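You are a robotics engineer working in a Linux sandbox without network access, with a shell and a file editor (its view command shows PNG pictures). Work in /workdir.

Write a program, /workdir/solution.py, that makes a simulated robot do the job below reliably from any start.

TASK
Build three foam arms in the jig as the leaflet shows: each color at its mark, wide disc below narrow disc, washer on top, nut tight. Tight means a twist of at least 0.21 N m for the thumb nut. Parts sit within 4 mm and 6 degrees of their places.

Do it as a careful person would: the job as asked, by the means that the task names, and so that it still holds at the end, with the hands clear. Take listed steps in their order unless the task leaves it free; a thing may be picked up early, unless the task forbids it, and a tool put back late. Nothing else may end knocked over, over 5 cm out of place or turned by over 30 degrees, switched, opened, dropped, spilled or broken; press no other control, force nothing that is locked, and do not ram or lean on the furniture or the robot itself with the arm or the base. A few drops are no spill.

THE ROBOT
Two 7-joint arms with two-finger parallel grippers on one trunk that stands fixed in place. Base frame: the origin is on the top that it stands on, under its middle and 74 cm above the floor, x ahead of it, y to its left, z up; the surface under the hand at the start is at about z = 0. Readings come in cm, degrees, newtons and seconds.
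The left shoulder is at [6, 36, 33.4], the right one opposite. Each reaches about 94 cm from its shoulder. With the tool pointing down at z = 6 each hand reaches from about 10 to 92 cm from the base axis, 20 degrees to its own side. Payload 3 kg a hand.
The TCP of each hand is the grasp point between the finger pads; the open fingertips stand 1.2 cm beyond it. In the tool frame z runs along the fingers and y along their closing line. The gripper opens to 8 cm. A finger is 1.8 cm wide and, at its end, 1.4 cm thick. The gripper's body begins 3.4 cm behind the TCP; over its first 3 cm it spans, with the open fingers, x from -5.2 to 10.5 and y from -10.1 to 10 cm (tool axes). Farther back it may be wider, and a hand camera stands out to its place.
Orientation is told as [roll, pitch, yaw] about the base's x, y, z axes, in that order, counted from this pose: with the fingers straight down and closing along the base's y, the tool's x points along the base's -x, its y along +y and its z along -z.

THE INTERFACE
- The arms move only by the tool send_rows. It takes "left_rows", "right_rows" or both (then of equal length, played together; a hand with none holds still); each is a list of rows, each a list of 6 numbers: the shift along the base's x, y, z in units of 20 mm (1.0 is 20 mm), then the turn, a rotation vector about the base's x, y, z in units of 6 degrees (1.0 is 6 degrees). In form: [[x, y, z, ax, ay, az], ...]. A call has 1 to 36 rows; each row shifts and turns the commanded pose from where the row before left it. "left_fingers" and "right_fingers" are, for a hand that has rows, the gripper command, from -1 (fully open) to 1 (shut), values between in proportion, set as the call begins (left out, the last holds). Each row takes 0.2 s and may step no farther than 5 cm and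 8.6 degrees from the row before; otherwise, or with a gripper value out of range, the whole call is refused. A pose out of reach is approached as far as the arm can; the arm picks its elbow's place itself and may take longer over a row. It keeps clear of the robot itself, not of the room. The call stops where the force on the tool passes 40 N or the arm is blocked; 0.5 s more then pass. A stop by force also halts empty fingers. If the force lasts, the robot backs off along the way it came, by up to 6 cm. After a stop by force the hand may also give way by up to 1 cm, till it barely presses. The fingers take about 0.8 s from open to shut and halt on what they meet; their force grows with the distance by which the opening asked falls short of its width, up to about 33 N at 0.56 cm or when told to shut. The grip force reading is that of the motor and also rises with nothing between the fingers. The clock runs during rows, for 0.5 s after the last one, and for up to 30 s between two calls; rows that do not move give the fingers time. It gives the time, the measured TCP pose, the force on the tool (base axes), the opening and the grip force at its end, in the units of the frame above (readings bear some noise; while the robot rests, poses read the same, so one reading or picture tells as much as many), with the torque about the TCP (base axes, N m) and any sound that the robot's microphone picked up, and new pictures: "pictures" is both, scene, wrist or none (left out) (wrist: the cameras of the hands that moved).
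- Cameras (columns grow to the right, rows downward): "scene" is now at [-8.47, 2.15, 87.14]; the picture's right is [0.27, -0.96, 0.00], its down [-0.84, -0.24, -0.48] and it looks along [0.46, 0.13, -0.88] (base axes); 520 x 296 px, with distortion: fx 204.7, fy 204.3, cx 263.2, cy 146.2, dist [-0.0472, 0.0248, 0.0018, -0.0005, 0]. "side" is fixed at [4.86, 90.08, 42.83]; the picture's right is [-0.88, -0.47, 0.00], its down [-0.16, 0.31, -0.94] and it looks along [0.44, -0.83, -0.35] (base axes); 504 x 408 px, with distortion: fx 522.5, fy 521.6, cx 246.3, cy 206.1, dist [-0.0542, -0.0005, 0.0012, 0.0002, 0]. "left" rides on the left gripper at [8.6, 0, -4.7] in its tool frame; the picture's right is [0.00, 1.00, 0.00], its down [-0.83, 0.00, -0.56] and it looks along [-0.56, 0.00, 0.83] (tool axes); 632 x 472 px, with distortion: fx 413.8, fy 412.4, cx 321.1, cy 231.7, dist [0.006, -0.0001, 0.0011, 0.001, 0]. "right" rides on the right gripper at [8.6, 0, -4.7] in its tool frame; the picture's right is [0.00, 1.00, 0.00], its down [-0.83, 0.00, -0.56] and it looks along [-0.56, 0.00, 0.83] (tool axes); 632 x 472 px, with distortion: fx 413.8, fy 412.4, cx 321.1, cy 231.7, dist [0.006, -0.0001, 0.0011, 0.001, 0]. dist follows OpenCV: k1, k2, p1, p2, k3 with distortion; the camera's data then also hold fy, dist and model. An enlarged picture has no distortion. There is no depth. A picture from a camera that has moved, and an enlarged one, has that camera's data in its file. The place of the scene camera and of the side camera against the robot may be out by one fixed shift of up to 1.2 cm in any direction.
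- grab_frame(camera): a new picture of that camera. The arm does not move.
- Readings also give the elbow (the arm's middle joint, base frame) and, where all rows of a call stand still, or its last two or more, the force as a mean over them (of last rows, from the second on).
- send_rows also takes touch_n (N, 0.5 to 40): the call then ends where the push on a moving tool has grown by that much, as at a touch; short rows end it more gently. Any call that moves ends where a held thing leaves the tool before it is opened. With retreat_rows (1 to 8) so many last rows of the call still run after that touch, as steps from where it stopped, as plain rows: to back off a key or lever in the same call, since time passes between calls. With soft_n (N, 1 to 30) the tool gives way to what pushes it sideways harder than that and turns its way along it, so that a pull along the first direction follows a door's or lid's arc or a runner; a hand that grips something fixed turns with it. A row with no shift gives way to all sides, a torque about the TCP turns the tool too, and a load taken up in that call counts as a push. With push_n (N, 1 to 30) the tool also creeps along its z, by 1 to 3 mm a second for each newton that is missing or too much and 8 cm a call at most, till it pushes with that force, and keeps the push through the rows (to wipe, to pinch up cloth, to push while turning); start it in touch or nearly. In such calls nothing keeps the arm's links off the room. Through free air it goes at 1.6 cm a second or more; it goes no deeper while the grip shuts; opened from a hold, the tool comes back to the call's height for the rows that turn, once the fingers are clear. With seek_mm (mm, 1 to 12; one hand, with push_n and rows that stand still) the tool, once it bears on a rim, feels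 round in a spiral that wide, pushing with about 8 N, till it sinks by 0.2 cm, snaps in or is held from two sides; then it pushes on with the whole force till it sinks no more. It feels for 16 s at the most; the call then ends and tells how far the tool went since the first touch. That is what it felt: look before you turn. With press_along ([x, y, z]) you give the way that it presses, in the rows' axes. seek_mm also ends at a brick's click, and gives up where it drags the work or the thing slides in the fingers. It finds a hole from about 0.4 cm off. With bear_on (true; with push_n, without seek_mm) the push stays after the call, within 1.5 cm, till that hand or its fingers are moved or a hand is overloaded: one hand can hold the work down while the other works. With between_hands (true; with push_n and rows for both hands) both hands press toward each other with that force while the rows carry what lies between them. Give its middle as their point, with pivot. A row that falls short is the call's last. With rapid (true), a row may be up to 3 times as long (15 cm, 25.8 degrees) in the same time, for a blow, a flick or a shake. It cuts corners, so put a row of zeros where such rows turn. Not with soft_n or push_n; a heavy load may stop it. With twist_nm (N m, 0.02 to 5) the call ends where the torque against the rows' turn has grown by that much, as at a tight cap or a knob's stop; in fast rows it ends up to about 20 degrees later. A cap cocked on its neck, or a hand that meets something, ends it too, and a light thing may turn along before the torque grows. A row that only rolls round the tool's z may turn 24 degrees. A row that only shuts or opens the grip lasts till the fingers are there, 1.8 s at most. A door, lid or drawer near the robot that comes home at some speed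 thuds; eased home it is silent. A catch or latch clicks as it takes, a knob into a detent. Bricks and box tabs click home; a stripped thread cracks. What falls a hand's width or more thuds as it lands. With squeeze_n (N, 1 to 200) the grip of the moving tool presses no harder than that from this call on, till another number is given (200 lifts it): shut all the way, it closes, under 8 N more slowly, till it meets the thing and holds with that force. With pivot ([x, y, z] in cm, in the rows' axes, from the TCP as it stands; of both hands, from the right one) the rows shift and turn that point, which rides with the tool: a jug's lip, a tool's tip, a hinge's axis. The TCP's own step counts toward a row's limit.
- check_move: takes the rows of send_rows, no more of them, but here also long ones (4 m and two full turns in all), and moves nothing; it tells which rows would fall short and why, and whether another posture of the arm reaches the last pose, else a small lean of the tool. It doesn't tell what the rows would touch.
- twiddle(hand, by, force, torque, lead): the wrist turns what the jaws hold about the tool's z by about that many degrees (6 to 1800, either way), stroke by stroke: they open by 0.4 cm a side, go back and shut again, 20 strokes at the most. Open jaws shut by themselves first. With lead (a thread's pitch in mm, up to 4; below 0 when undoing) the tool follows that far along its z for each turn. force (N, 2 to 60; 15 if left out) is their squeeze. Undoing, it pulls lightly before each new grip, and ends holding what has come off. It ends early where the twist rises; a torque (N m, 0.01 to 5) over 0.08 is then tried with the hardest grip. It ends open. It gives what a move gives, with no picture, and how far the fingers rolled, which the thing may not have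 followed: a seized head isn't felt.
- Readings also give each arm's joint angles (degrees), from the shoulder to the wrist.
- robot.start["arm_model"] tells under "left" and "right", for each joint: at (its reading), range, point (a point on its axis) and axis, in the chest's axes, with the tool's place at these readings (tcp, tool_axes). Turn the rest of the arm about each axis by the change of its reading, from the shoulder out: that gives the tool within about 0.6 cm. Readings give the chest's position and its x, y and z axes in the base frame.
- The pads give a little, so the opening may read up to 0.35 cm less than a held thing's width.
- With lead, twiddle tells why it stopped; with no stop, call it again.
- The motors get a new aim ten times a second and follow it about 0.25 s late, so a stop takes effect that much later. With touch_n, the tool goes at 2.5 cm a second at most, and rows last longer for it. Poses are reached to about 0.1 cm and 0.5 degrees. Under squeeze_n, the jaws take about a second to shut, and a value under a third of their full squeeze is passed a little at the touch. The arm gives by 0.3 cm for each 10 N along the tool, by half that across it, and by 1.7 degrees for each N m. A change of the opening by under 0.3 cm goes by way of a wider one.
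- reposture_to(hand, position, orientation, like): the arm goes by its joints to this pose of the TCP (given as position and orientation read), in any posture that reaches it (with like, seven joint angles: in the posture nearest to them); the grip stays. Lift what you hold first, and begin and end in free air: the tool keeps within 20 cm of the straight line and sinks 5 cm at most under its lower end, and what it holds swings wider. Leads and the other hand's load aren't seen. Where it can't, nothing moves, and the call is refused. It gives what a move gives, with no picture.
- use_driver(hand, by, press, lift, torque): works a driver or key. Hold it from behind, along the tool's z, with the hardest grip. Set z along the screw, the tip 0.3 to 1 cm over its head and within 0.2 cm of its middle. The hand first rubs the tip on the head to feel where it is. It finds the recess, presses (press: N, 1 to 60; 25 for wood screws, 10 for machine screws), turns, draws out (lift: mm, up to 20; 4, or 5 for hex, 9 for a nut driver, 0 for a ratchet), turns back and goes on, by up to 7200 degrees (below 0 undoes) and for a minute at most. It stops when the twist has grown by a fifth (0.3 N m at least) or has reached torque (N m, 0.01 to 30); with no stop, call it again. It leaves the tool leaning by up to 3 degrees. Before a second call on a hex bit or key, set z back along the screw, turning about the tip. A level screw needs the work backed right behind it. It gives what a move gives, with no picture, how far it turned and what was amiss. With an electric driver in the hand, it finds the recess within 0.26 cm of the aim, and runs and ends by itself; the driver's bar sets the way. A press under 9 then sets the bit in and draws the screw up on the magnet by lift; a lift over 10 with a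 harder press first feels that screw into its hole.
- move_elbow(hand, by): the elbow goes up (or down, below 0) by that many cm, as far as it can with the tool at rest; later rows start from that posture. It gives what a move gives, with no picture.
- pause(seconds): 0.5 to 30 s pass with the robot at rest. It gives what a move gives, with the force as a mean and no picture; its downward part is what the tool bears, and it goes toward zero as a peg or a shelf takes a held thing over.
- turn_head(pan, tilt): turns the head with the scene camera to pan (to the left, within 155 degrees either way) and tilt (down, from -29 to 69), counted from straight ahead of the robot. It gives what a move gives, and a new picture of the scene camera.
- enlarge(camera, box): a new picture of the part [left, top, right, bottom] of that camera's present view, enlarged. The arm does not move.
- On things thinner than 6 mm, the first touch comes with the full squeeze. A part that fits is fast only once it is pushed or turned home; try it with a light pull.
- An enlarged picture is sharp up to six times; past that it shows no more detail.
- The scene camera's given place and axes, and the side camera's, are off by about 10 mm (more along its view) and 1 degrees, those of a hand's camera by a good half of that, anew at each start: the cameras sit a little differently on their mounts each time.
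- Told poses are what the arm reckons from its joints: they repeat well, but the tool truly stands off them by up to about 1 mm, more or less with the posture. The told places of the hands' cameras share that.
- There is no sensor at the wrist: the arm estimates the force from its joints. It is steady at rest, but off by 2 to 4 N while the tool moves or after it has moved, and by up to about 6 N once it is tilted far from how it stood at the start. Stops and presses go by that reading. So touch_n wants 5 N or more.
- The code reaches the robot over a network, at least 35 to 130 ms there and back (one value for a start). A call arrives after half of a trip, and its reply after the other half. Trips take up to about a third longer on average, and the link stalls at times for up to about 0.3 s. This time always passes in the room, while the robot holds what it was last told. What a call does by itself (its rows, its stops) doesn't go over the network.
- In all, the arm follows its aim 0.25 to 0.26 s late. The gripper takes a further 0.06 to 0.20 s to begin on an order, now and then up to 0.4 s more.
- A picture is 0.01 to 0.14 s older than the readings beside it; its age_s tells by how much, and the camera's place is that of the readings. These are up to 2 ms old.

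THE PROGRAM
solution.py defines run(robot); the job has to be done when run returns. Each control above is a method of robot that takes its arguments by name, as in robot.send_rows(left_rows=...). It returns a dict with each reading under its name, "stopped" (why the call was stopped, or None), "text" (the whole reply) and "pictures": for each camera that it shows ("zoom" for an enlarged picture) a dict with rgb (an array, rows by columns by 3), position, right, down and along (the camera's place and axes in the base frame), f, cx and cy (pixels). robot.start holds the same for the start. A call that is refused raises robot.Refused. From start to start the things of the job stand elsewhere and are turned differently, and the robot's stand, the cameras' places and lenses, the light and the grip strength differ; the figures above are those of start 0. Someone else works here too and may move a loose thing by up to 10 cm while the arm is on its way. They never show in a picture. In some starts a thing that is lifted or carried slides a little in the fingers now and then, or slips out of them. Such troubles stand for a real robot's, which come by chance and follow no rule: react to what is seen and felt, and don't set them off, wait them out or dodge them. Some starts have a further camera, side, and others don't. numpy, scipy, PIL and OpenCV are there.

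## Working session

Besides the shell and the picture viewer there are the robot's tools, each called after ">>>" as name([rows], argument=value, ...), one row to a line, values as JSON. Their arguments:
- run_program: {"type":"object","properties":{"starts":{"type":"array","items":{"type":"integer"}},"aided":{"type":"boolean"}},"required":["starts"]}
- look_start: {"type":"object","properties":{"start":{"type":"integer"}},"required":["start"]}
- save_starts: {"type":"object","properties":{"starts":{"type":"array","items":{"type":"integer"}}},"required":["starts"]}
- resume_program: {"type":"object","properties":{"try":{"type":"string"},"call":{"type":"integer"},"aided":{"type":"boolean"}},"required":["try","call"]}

Start 0 reads:
clock: 0.0
left_position: [43.51, 41.69, 36.17]
left_orientation: [0.0, 0.0, 0.1]
left_contact_force: [0.0, 0.0, 0.0]
left_moment: [0.0, 0.0, 0.0]
left_grip_width: 8.0
left_grip_force: 0.1
left_joint angles: [-6.7, -31.3, -1.8, 144.9, -0.9, 66.4, -7.7]
left_elbow: [-3.31, 35.2, 64.7]
right_position: [61.24, -9.09, 30.02]
right_orientation: [0.1, -0.1, -0.4]
right_contact_force: [0.0, 0.0, 0.0]
right_moment: [0.0, 0.0, 0.0]
right_grip_width: 8.0
right_grip_force: 0.1
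right_joint angles: [22.5, 13.0, 3.8, 106.5, -0.9, 60.5, 27.0]
right_elbow: [19.79, -29.7, 62.4]
chest position: [-0.01, 0.0, 33.41]
chest axes: [[1.0, 0.0, 0.0], [0.0, 1.0, 0.0], [0.0, 0.0, 1.0]]
head pan, tilt: [15.9, 61.2]
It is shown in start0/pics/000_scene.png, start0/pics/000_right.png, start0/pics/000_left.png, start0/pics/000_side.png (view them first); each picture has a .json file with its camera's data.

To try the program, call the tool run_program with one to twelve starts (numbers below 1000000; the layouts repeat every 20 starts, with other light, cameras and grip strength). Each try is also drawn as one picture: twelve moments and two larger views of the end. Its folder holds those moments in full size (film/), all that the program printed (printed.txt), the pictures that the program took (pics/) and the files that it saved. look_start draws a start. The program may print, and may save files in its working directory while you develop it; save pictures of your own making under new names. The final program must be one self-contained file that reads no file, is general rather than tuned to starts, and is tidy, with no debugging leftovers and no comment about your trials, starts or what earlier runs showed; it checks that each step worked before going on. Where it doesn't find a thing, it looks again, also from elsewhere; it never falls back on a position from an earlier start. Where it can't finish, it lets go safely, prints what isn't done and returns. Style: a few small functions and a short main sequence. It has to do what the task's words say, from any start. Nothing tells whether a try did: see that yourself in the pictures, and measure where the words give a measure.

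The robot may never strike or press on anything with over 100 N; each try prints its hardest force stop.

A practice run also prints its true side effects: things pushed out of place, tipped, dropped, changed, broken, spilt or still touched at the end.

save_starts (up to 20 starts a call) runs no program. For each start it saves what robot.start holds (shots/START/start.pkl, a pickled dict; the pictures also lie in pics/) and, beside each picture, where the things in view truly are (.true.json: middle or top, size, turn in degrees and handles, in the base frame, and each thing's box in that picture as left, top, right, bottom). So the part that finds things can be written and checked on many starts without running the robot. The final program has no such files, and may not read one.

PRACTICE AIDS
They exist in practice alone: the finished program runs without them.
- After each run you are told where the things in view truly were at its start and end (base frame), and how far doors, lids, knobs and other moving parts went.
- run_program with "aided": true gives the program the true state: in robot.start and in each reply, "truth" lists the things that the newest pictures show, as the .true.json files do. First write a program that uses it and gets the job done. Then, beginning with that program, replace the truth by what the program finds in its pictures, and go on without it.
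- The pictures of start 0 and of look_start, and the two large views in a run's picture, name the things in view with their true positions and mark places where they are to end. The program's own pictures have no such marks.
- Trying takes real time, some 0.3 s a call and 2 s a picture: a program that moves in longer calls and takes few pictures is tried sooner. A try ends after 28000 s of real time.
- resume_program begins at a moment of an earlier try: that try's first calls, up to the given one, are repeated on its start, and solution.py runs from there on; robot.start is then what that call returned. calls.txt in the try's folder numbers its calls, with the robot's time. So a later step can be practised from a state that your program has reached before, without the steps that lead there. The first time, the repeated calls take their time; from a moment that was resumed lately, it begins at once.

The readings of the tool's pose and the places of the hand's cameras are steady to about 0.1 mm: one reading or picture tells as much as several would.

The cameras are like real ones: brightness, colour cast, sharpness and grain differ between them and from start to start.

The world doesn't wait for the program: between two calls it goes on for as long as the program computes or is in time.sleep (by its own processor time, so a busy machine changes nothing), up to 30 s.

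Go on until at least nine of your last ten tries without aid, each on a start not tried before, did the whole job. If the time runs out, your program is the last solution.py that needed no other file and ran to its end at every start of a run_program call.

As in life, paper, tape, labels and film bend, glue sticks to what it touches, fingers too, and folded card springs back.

```bash
cd /workdir; ls -laR . | head -50; cat start0/pics/*.json; nproc; free -g
```

```text
.:
total 16
drwxr-xr-x  4 agent agent 4096 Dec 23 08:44 .
drwxr-xr-x 22 root  root  4096 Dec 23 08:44 ..
drwxr-xr-x  2 agent agent 4096 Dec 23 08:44 pics
drwxr-xr-x  3 agent agent 4096 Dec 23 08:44 start0

./pics:
total 8
drwxr-xr-x 2 agent agent 4096 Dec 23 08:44 .
drwxr-xr-x 4 agent agent 4096 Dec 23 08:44 ..

./start0:
total 12
drwxr-xr-x 3 agent agent 4096 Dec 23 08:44 .
drwxr-xr-x 4 agent agent 4096 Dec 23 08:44 ..
drwxr-xr-x 2 agent agent 4096 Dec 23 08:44 pics

./start0/pics:
total 1336
drwxr-xr-x 2 agent agent   4096 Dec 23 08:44 .
drwxr-xr-x 3 agent agent   4096 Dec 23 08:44 ..
-rw-r--r-- 1 agent agent    266 Jan  1  1970 000_left.json
-rw-r--r-- 1 agent agent 424765 Jan  1  1970 000_left.png
-rw-r--r-- 1 agent agent    267 Jan  1  1970 000_right.json
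-rw-r--r-- 1 agent agent 397354 Jan  1  1970 000_right.png
-rw-r--r-- 1 agent agent    273 Jan  1  1970 000_scene.json
-rw-r--r-- 1 agent agent 205250 Jan  1  1970 000_scene.png
-rw-r--r-- 1 agent agent    274 Jan  1  1970 000_side.json
-rw-r--r-- 1 agent agent 304904 Jan  1  1970 000_side.png
{"position": [34.93, 41.68, 40.94], "right": [-0.0022, 1.0, -0.0015], "down": [0.8261, 0.0027, 0.5635], "along": [0.5635, 0.0, -0.8261], "f": 413.8, "cx": 321.1, "cy": 231.7, "fy": 412.4, "dist": [0.006, -0.0001, 0.0011, 0.001, 0], "model": "radial", "age_s": 0.051}{"position": [52.62, -9.0, 34.8], "right": [0.0054, 1.0, 0.0003], "down": [0.8258, -0.0046, 0.5639], "along": [0.5639, -0.0029, -0.8258], "f": 413.8, "cx": 321.1, "cy": 231.7, "fy": 412.4, "dist": [0.006, -0.0001, 0.0011, 0.001, 0], "model": "radial", "age_s": 0.036}{"position": [-8.47, 2.15, 87.14], "right": [0.2747, -0.9615, 0.0], "down": [-0.8428, -0.2407, -0.4814], "along": [0.4629, 0.1322, -0.8765], "f": 204.7, "cx": 263.2, "cy": 146.2, "fy": 204.3, "dist": [-0.0472, 0.0248, 0.0018, -0.0005, 0], "model": "radial", "age_s": 0.048}{"position": [4.86, 90.08, 42.83], "right": [-0.8848, -0.4659, 0.0], "down": [-0.1619, 0.3075, -0.9377], "along": [0.4369, -0.8297, -0.3475], "f": 522.5, "cx": 246.3, "cy": 206.1, "fy": 521.6, "dist": [-0.0542, -0.0005, 0.0012, 0.0002, 0], "model": "radial", "age_s": 0.064}2
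               total        used        free      shared  buff/cache   available
Mem:               3           0           3           0           0           3
Swap:              0           0           0
```

View /workdir/start0/pics/000_scene.png

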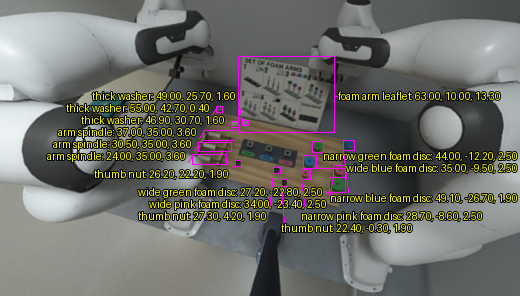

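View /workdir/start0/pics/000_right.png

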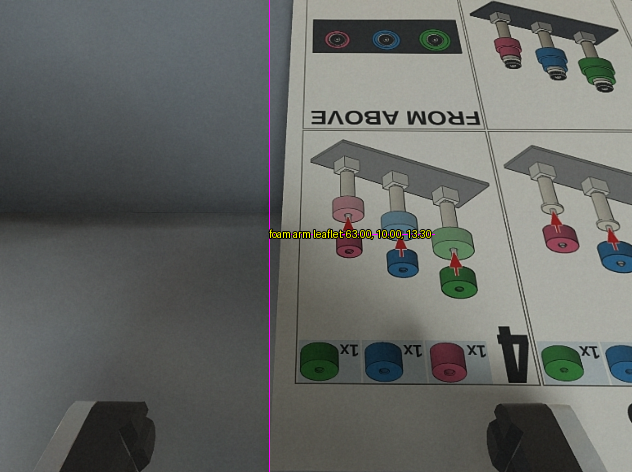

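View /workdir/start0/pics/000_left.png

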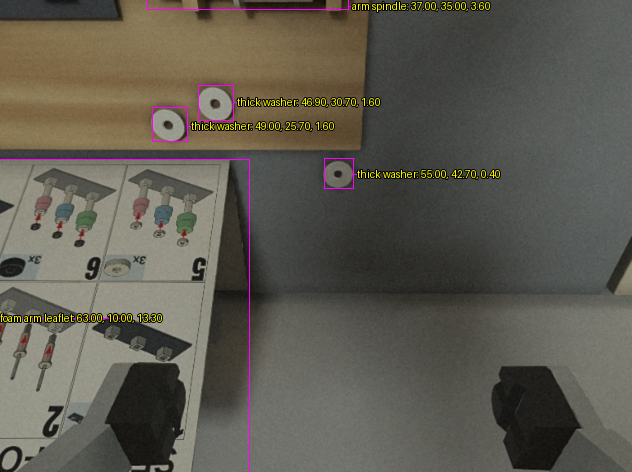

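View /workdir/start0/pics/000_side.png

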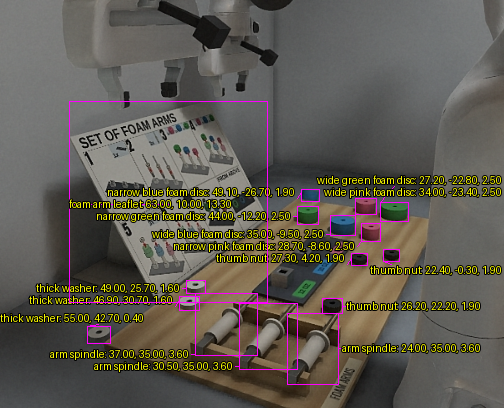

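>>> save_starts(starts=[0,1,2,3,4,5,6,7,8,9,10,11,12,13,14,15,16,17,18,19])

```text
shots/0: start.pkl, pics/000_scene.true.json, pics/000_right.true.json, pics/000_left.true.json, pics/000_side.true.json
shots/1: start.pkl, pics/000_scene.true.json, pics/000_right.true.json, pics/000_left.true.json, pics/000_side.true.json
shots/2: start.pkl, pics/000_scene.true.json, pics/000_right.true.json, pics/000_left.true.json, pics/000_side.true.json
shots/3: start.pkl, pics/000_scene.true.json, pics/000_right.true.json, pics/000_left.true.json, pics/000_side.true.json
shots/4: start.pkl, pics/000_scene.true.json, pics/000_right.true.json, pics/000_left.true.json, pics/000_side.true.json
shots/5: start.pkl, pics/000_scene.true.json, pics/000_right.true.json, pics/000_left.true.json, pics/000_side.true.json
shots/6: start.pkl, pics/000_scene.true.json, pics/000_right.true.json, pics/000_left.true.json, pics/000_side.true.json
shots/7: start.pkl, pics/000_scene.true.json, pics/000_right.true.json, pics/000_left.true.json, pics/000_side.true.json
shots/8: start.pkl, pics/000_scene.true.json, pics/000_right.true.json, pics/000_left.true.json, pics/000_side.true.json
shots/9: start.pkl, pics/000_scene.true.json, pics/000_right.true.json, pics/000_left.true.json, pics/000_side.true.json
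shots/10: start.pkl, pics/000_scene.true.json, pics/000_right.true.json, pics/000_left.true.json, pics/000_side.true.json
shots/11: start.pkl, pics/000_scene.true.json, pics/000_right.true.json, pics/000_left.true.json, pics/000_side.true.json
shots/12: start.pkl, pics/000_scene.true.json, pics/000_right.true.json, pics/000_left.true.json, pics/000_side.true.json
shots/13: start.pkl, pics/000_scene.true.json, pics/000_right.true.json, pics/000_left.true.json, pics/000_side.true.json
shots/14: start.pkl, pics/000_scene.true.json, pics/000_right.true.json, pics/000_left.true.json, pics/000_side.true.json
shots/15: start.pkl, pics/000_scene.true.json, pics/000_right.true.json, pics/000_left.true.json, pics/000_side.true.json
shots/16: start.pkl, pics/000_scene.true.json, pics/000_right.true.json, pics/000_left.true.json, pics/000_side.true.json
shots/17: start.pkl, pics/000_scene.true.json, pics/000_right.true.json, pics/000_left.true.json, pics/000_side.true.json
shots/18: start.pkl, pics/000_scene.true.json, pics/000_right.true.json, pics/000_left.true.json, pics/000_side.true.json
shots/19: start.pkl, pics/000_scene.true.json, pics/000_right.true.json, pics/000_left.true.json, pics/000_side.true.json
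```

>>> look_start(start=1)

```text
clock: 0.0
left_position: [55.44, 37.97, 27.85]
left_orientation: [0.0, 0.0, 0.0]
left_contact_force: [0.0, 0.0, 0.0]
left_moment: [0.0, 0.0, 0.0]
left_grip_width: 7.99
left_grip_force: 0.1
left_joint angles: [-1.0, -5.3, -1.3, 133.2, -0.2, 52.1, -2.2]
left_elbow: [11.29, 36.29, 65.6]
right_position: [57.81, -11.71, 33.81]
right_orientation: [0.0, 0.0, 0.0]
right_contact_force: [0.0, 0.0, 0.0]
right_moment: [0.0, 0.0, 0.0]
right_grip_width: 7.99
right_grip_force: 0.1
right_joint angles: [20.3, 4.0, 4.9, 112.7, -0.3, 63.4, 25.4]
right_elbow: [15.49, -31.72, 64.39]
chest position: [0.01, 0.01, 33.4]
chest axes: [[1.0, 0.0, 0.0], [0.0, 1.0, 0.0], [0.0, 0.0, 1.0]]
head pan, tilt: [10.8, 64.5]
pictures: runs/002_start1/pics/000_scene.png, runs/002_start1/pics/000_right.png, runs/002_start1/pics/000_left.png, runs/002_start1/pics/000_side.png
```

```bash
cd /workdir; ls shots/0 shots/0/pics; cat shots/0/pics/000_scene.true.json | python3 -m json.tool --compact | head -c 9000; echo; python3 -c "
import pickle
d=pickle.load(open('shots/0/start.pkl','rb'))
for k,v in d.items():
    if k=='pictures':
        for c,p in v.items(): print(c,{a:(b if a!='rgb' else b.shape) for a,b in p.items()})
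    else: print(k,':',v)
"; python3 -c "import cv2,scipy,numpy,sys;print(cv2.__version__,scipy.__version__,numpy.__version__,sys.version)"; pip list 2>/dev/null
```

```text
shots/0:
pics
start.pkl

shots/0/pics:
000_left.json
000_left.png
000_left.true.json
000_right.json
000_right.png
000_right.true.json
000_scene.json
000_scene.png
000_scene.true.json
000_side.json
000_side.png
000_side.true.json
{"time_s":0.0,"things":[{"name":"arm spindle","centre":[24.0,35.0,3.6],"size":[3.1,3.1,16.0],"yaw":89.0,"tilt":90,"foot_top_z":[2.0,5.2],"box":[192,154,226,164]},{"name":"wide green foam disc","centre":[27.2,-22.8,2.5],"size":[5.8,5.8,2.5],"yaw":94.0,"tilt":0,"foot_top_z":[1.2,3.7],"box":[329,177,345,192]},{"name":"narrow green foam disc","centre":[44.0,-12.2,2.5],"size":[4.8,4.8,2.5],"yaw":88.0,"tilt":0,"foot_top_z":[1.2,3.7],"box":[312,141,323,152]},{"name":"thick washer","centre":[55.0,42.7,0.4],"size":[3.2,3.0,0.8],"yaw":-134.0,"tilt":0,"foot_top_z":[0.0,0.8],"box":[216,106,222,112]},{"name":"arm spindle","centre":[30.5,35.0,3.6],"size":[3.1,3.1,16.0],"yaw":89.0,"tilt":90,"foot_top_z":[2.0,5.2],"box":[198,142,231,151]},{"name":"wide blue foam disc","centre":[35.0,-9.5,2.5],"size":[5.2,5.2,2.5],"yaw":-90.0,"tilt":0,"foot_top_z":[1.2,3.7],"box":[303,155,316,168]},{"name":"narrow blue foam disc","centre":[49.1,-26.7,1.9],"size":[4.2,4.2,2.5],"yaw":-4.0,"tilt":20,"foot_top_z":[-0.1,3.8],"box":[343,140,354,150]},{"name":"thick washer","centre":[46.9,30.7,1.6],"size":[3.2,3.0,0.8],"yaw":31.0,"tilt":0,"foot_top_z":[1.2,2.0],"box":[231,121,238,127]},{"name":"arm spindle","centre":[37.0,35.0,3.6],"size":[3.1,3.1,16.0],"yaw":89.0,"tilt":90,"foot_top_z":[2.0,5.2],"box":[203,130,235,140]},{"name":"wide pink foam disc","centre":[34.0,-23.4,2.5],"size":[4.6,4.6,2.5],"yaw":92.0,"tilt":0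,"foot_top_z":[1.2,3.7],"box":[333,165,345,177]},{"name":"narrow pink foam disc","centre":[28.7,-8.6,2.5],"size":[3.6,3.6,2.5],"yaw":-164.0,"tilt":0,"foot_top_z":[1.2,3.7],"box":[301,169,310,179]},{"name":"thick washer","centre":[49.0,25.7,1.6],"size":[3.2,3.0,0.8],"yaw":178.0,"tilt":0,"foot_top_z":[1.2,2.0],"box":[242,120,248,125]},{"name":"thumb nut","centre":[26.2,22.2,1.9],"size":[2.8,2.8,1.4],"yaw":-73.0,"tilt":0,"foot_top_z":[1.2,2.6],"box":[235,160,241,166]},{"name":"thumb nut","centre":[27.3,4.2,1.9],"size":[2.8,2.8,1.4],"yaw":-32.0,"tilt":0,"foot_top_z":[1.2,2.6],"box":[273,167,280,173]},{"name":"thumb nut","centre":[22.4,-0.3,1.9],"size":[2.8,2.8,1.4],"yaw":-176.0,"tilt":0,"foot_top_z":[1.2,2.6],"box":[281,179,287,186]},{"name":"foam arm leaflet","centre":[63.0,10.0,13.3],"size":[42.0,19.3,26.5],"yaw":-90.0,"tilt":0,"foot_top_z":[0.0,26.5],"box":[238,56,334,132]}]}

stopped : None
text : clock: 0.0
left_position: [43.51, 41.69, 36.17]
left_orientation: [0.0, 0.0, 0.1]
left_contact_force: [0.0, 0.0, 0.0]
left_moment: [0.0, 0.0, 0.0]
left_grip_width: 8.0
left_grip_force: 0.1
left_joint angles: [-6.7, -31.3, -1.8, 144.9, -0.9, 66.4, -7.7]
left_elbow: [-3.31, 35.2, 64.7]
right_position: [61.24, -9.09, 30.02]
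right_orientation: [0.1, -0.1, -0.4]
right_contact_force: [0.0, 0.0, 0.0]
right_moment: [0.0, 0.0, 0.0]
right_grip_width: 8.0
right_grip_force: 0.1
right_joint angles: [22.5, 13.0, 3.8, 106.5, -0.9, 60.5, 27.0]
right_elbow: [19.79, -29.7, 62.4]
chest position: [-0.01, 0.0, 33.41]
chest axes: [[1.0, 0.0, 0.0], [0.0, 1.0, 0.0], [0.0, 0.0, 1.0]]
head pan, tilt: [15.9, 61.2]
clock : 0.0
left_position : [43.51, 41.69, 36.17]
left_orientation : [0.0, 0.0, 0.1]
left_contact_force : [0.0, 0.0, 0.0]
left_moment : [0.0, 0.0, 0.0]
left_grip_width : 8.0
left_grip_force : 0.1
left_joint angles : [-6.7, -31.3, -1.8, 144.9, -0.9, 66.4, -7.7]
left_elbow : [-3.31, 35.2, 64.7]
right_position : [61.24, -9.09, 30.02]
right_orientation : [0.1, -0.1, -0.4]
right_contact_force : [0.0, 0.0, 0.0]
right_moment : [0.0, 0.0, 0.0]
right_grip_width : 8.0
right_grip_force : 0.1
right_joint angles : [22.5, 13.0, 3.8, 106.5, -0.9, 60.5, 27.0]
right_elbow : [19.79, -29.7, 62.4]
chest position : [-0.01, 0.0, 33.41]
chest axes : [[1.0, 0.0, 0.0], [0.0, 1.0, 0.0], [0.0, 0.0, 1.0]]
head pan, tilt : [15.9, 61.2]
scene {'position': array([-8.47,  2.15, 87.14]), 'right': array([ 0.2747, -0.9615,  0.    ]), 'down': array([-0.8428, -0.2407, -0.4814]), 'along': array([ 0.4629,  0.1322, -0.8765]), 'f': 204.7, 'cx': 263.2, 'cy': 146.2, 'fy': 204.3, 'dist': array([-0.0472,  0.0248,  0.0018, -0.0005,  0.    ]), 'model': 'radial', 'age_s': 0.048, 'rgb': (296, 520, 3)}
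right {'position': array([52.62, -9.  , 34.8 ]), 'right': array([5.4e-03, 1.0e+00, 3.0e-04]), 'down': array([ 0.8258, -0.0046,  0.5639]), 'along': array([ 0.5639, -0.0029, -0.8258]), 'f': 413.8, 'cx': 321.1, 'cy': 231.7, 'fy': 412.4, 'dist': array([ 0.006 , -0.0001,  0.0011,  0.001 ,  0.    ]), 'model': 'radial', 'age_s': 0.036, 'rgb': (472, 632, 3)}
left {'position': array([34.93, 41.68, 40.94]), 'right': array([-0.0022,  1.    , -0.0015]), 'down': array([0.8261, 0.0027, 0.5635]), 'along': array([ 0.5635,  0.    , -0.8261]), 'f': 413.8, 'cx': 321.1, 'cy': 231.7, 'fy': 412.4, 'dist': array([ 0.006 , -0.0001,  0.0011,  0.001 ,  0.    ]), 'model': 'radial', 'age_s': 0.051, 'rgb': (472, 632, 3)}
side {'position': array([ 4.86, 90.08, 42.83]), 'right': array([-0.8848, -0.4659,  0.    ]), 'down': array([-0.1619,  0.3075, -0.9377]), 'along': array([ 0.4369, -0.8297, -0.3475]), 'f': 522.5, 'cx': 246.3, 'cy': 206.1, 'fy': 521.6, 'dist': array([-0.0542, -0.0005,  0.0012,  0.0002,  0.    ]), 'model': 'radial', 'age_s': 0.064, 'rgb': (408, 504, 3)}
arm_model : {'left': {'at': [-6.66, -31.3, -1.75, 144.9, -0.95, 66.36, -7.71], 'range': [[-164.0, 164.0], [-99.0, 99.0], [-164.0, 164.0], [6.0, 174.0], [-164.0, 164.0], [-33.0, 179.0], [-209.0, 119.0]], 'point': [[6.0, 36.0, 0.0], [6.0, 36.0, 0.0], [-10.31, 34.09, 27.0], [-3.34, 35.16, 31.29], [34.78, 40.5, 23.47], [34.78, 40.5, 23.47], [43.5, 41.69, 12.77]], 'axis': [[0.0, 0.0, -1.0], [-0.116, 0.9932, 0.0], [0.5161, 0.0603, -0.8544], [-0.1419, 0.9897, -0.0159], [-0.9079, -0.1238, 0.4005], [-0.1354, 0.9908, -0.0008], [-0.0006, 0.0007, 1.0]], 'slides': [False, False, False, False, False, False, False], 'tcp': [43.51, 41.68, 2.77], 'tool_axes': [[-1.0, -0.0013, -0.0006], [-0.0013, 1.0, -0.0007], [0.0006, -0.0007, -1.0]]}, 'right': {'at': [22.46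, 12.95, 3.79, 106.48, -0.93, 60.51, 26.96], 'range': [[-164.0, 164.0], [-99.0, 99.0], [-164.0, 164.0], [6.0, 174.0], [-164.0, 164.0], [-33.0, 179.0], [-209.0, 119.0]], 'point': [[6.0, -36.0, 0.0], [6.0, -36.0, 0.0], [12.55, -33.29, 30.8], [19.75, -29.73, 28.95], [53.34, -13.04, 17.29], [53.34, -13.04, 17.29], [61.22, -9.09, 6.6]], 'axis': [[0.0, 0.0, 1.0], [-0.382, 0.9242, 0.0], [0.2071, 0.0856, 0.9746], [-0.4407, 0.8975, 0.0148], [0.7788, 0.3905, -0.4909], [-0.4479, 0.8941, 0.0006], [0.0011, 0.0012, -1.0]], 'slides': [False, False, False, False, False, False, False], 'tcp': [61.23, -9.08, -3.4], 'tool_axes': [[-1.0, 0.0062, -0.0011], [0.0062, 1.0, 0.0013], [0.0011, 0.0012, -1.0]]}}
4.12.0 1.16.1 2.3.5 3.13.15 (main, Aug  5 2026, 12:25:43) [GCC 15.3.0]
```

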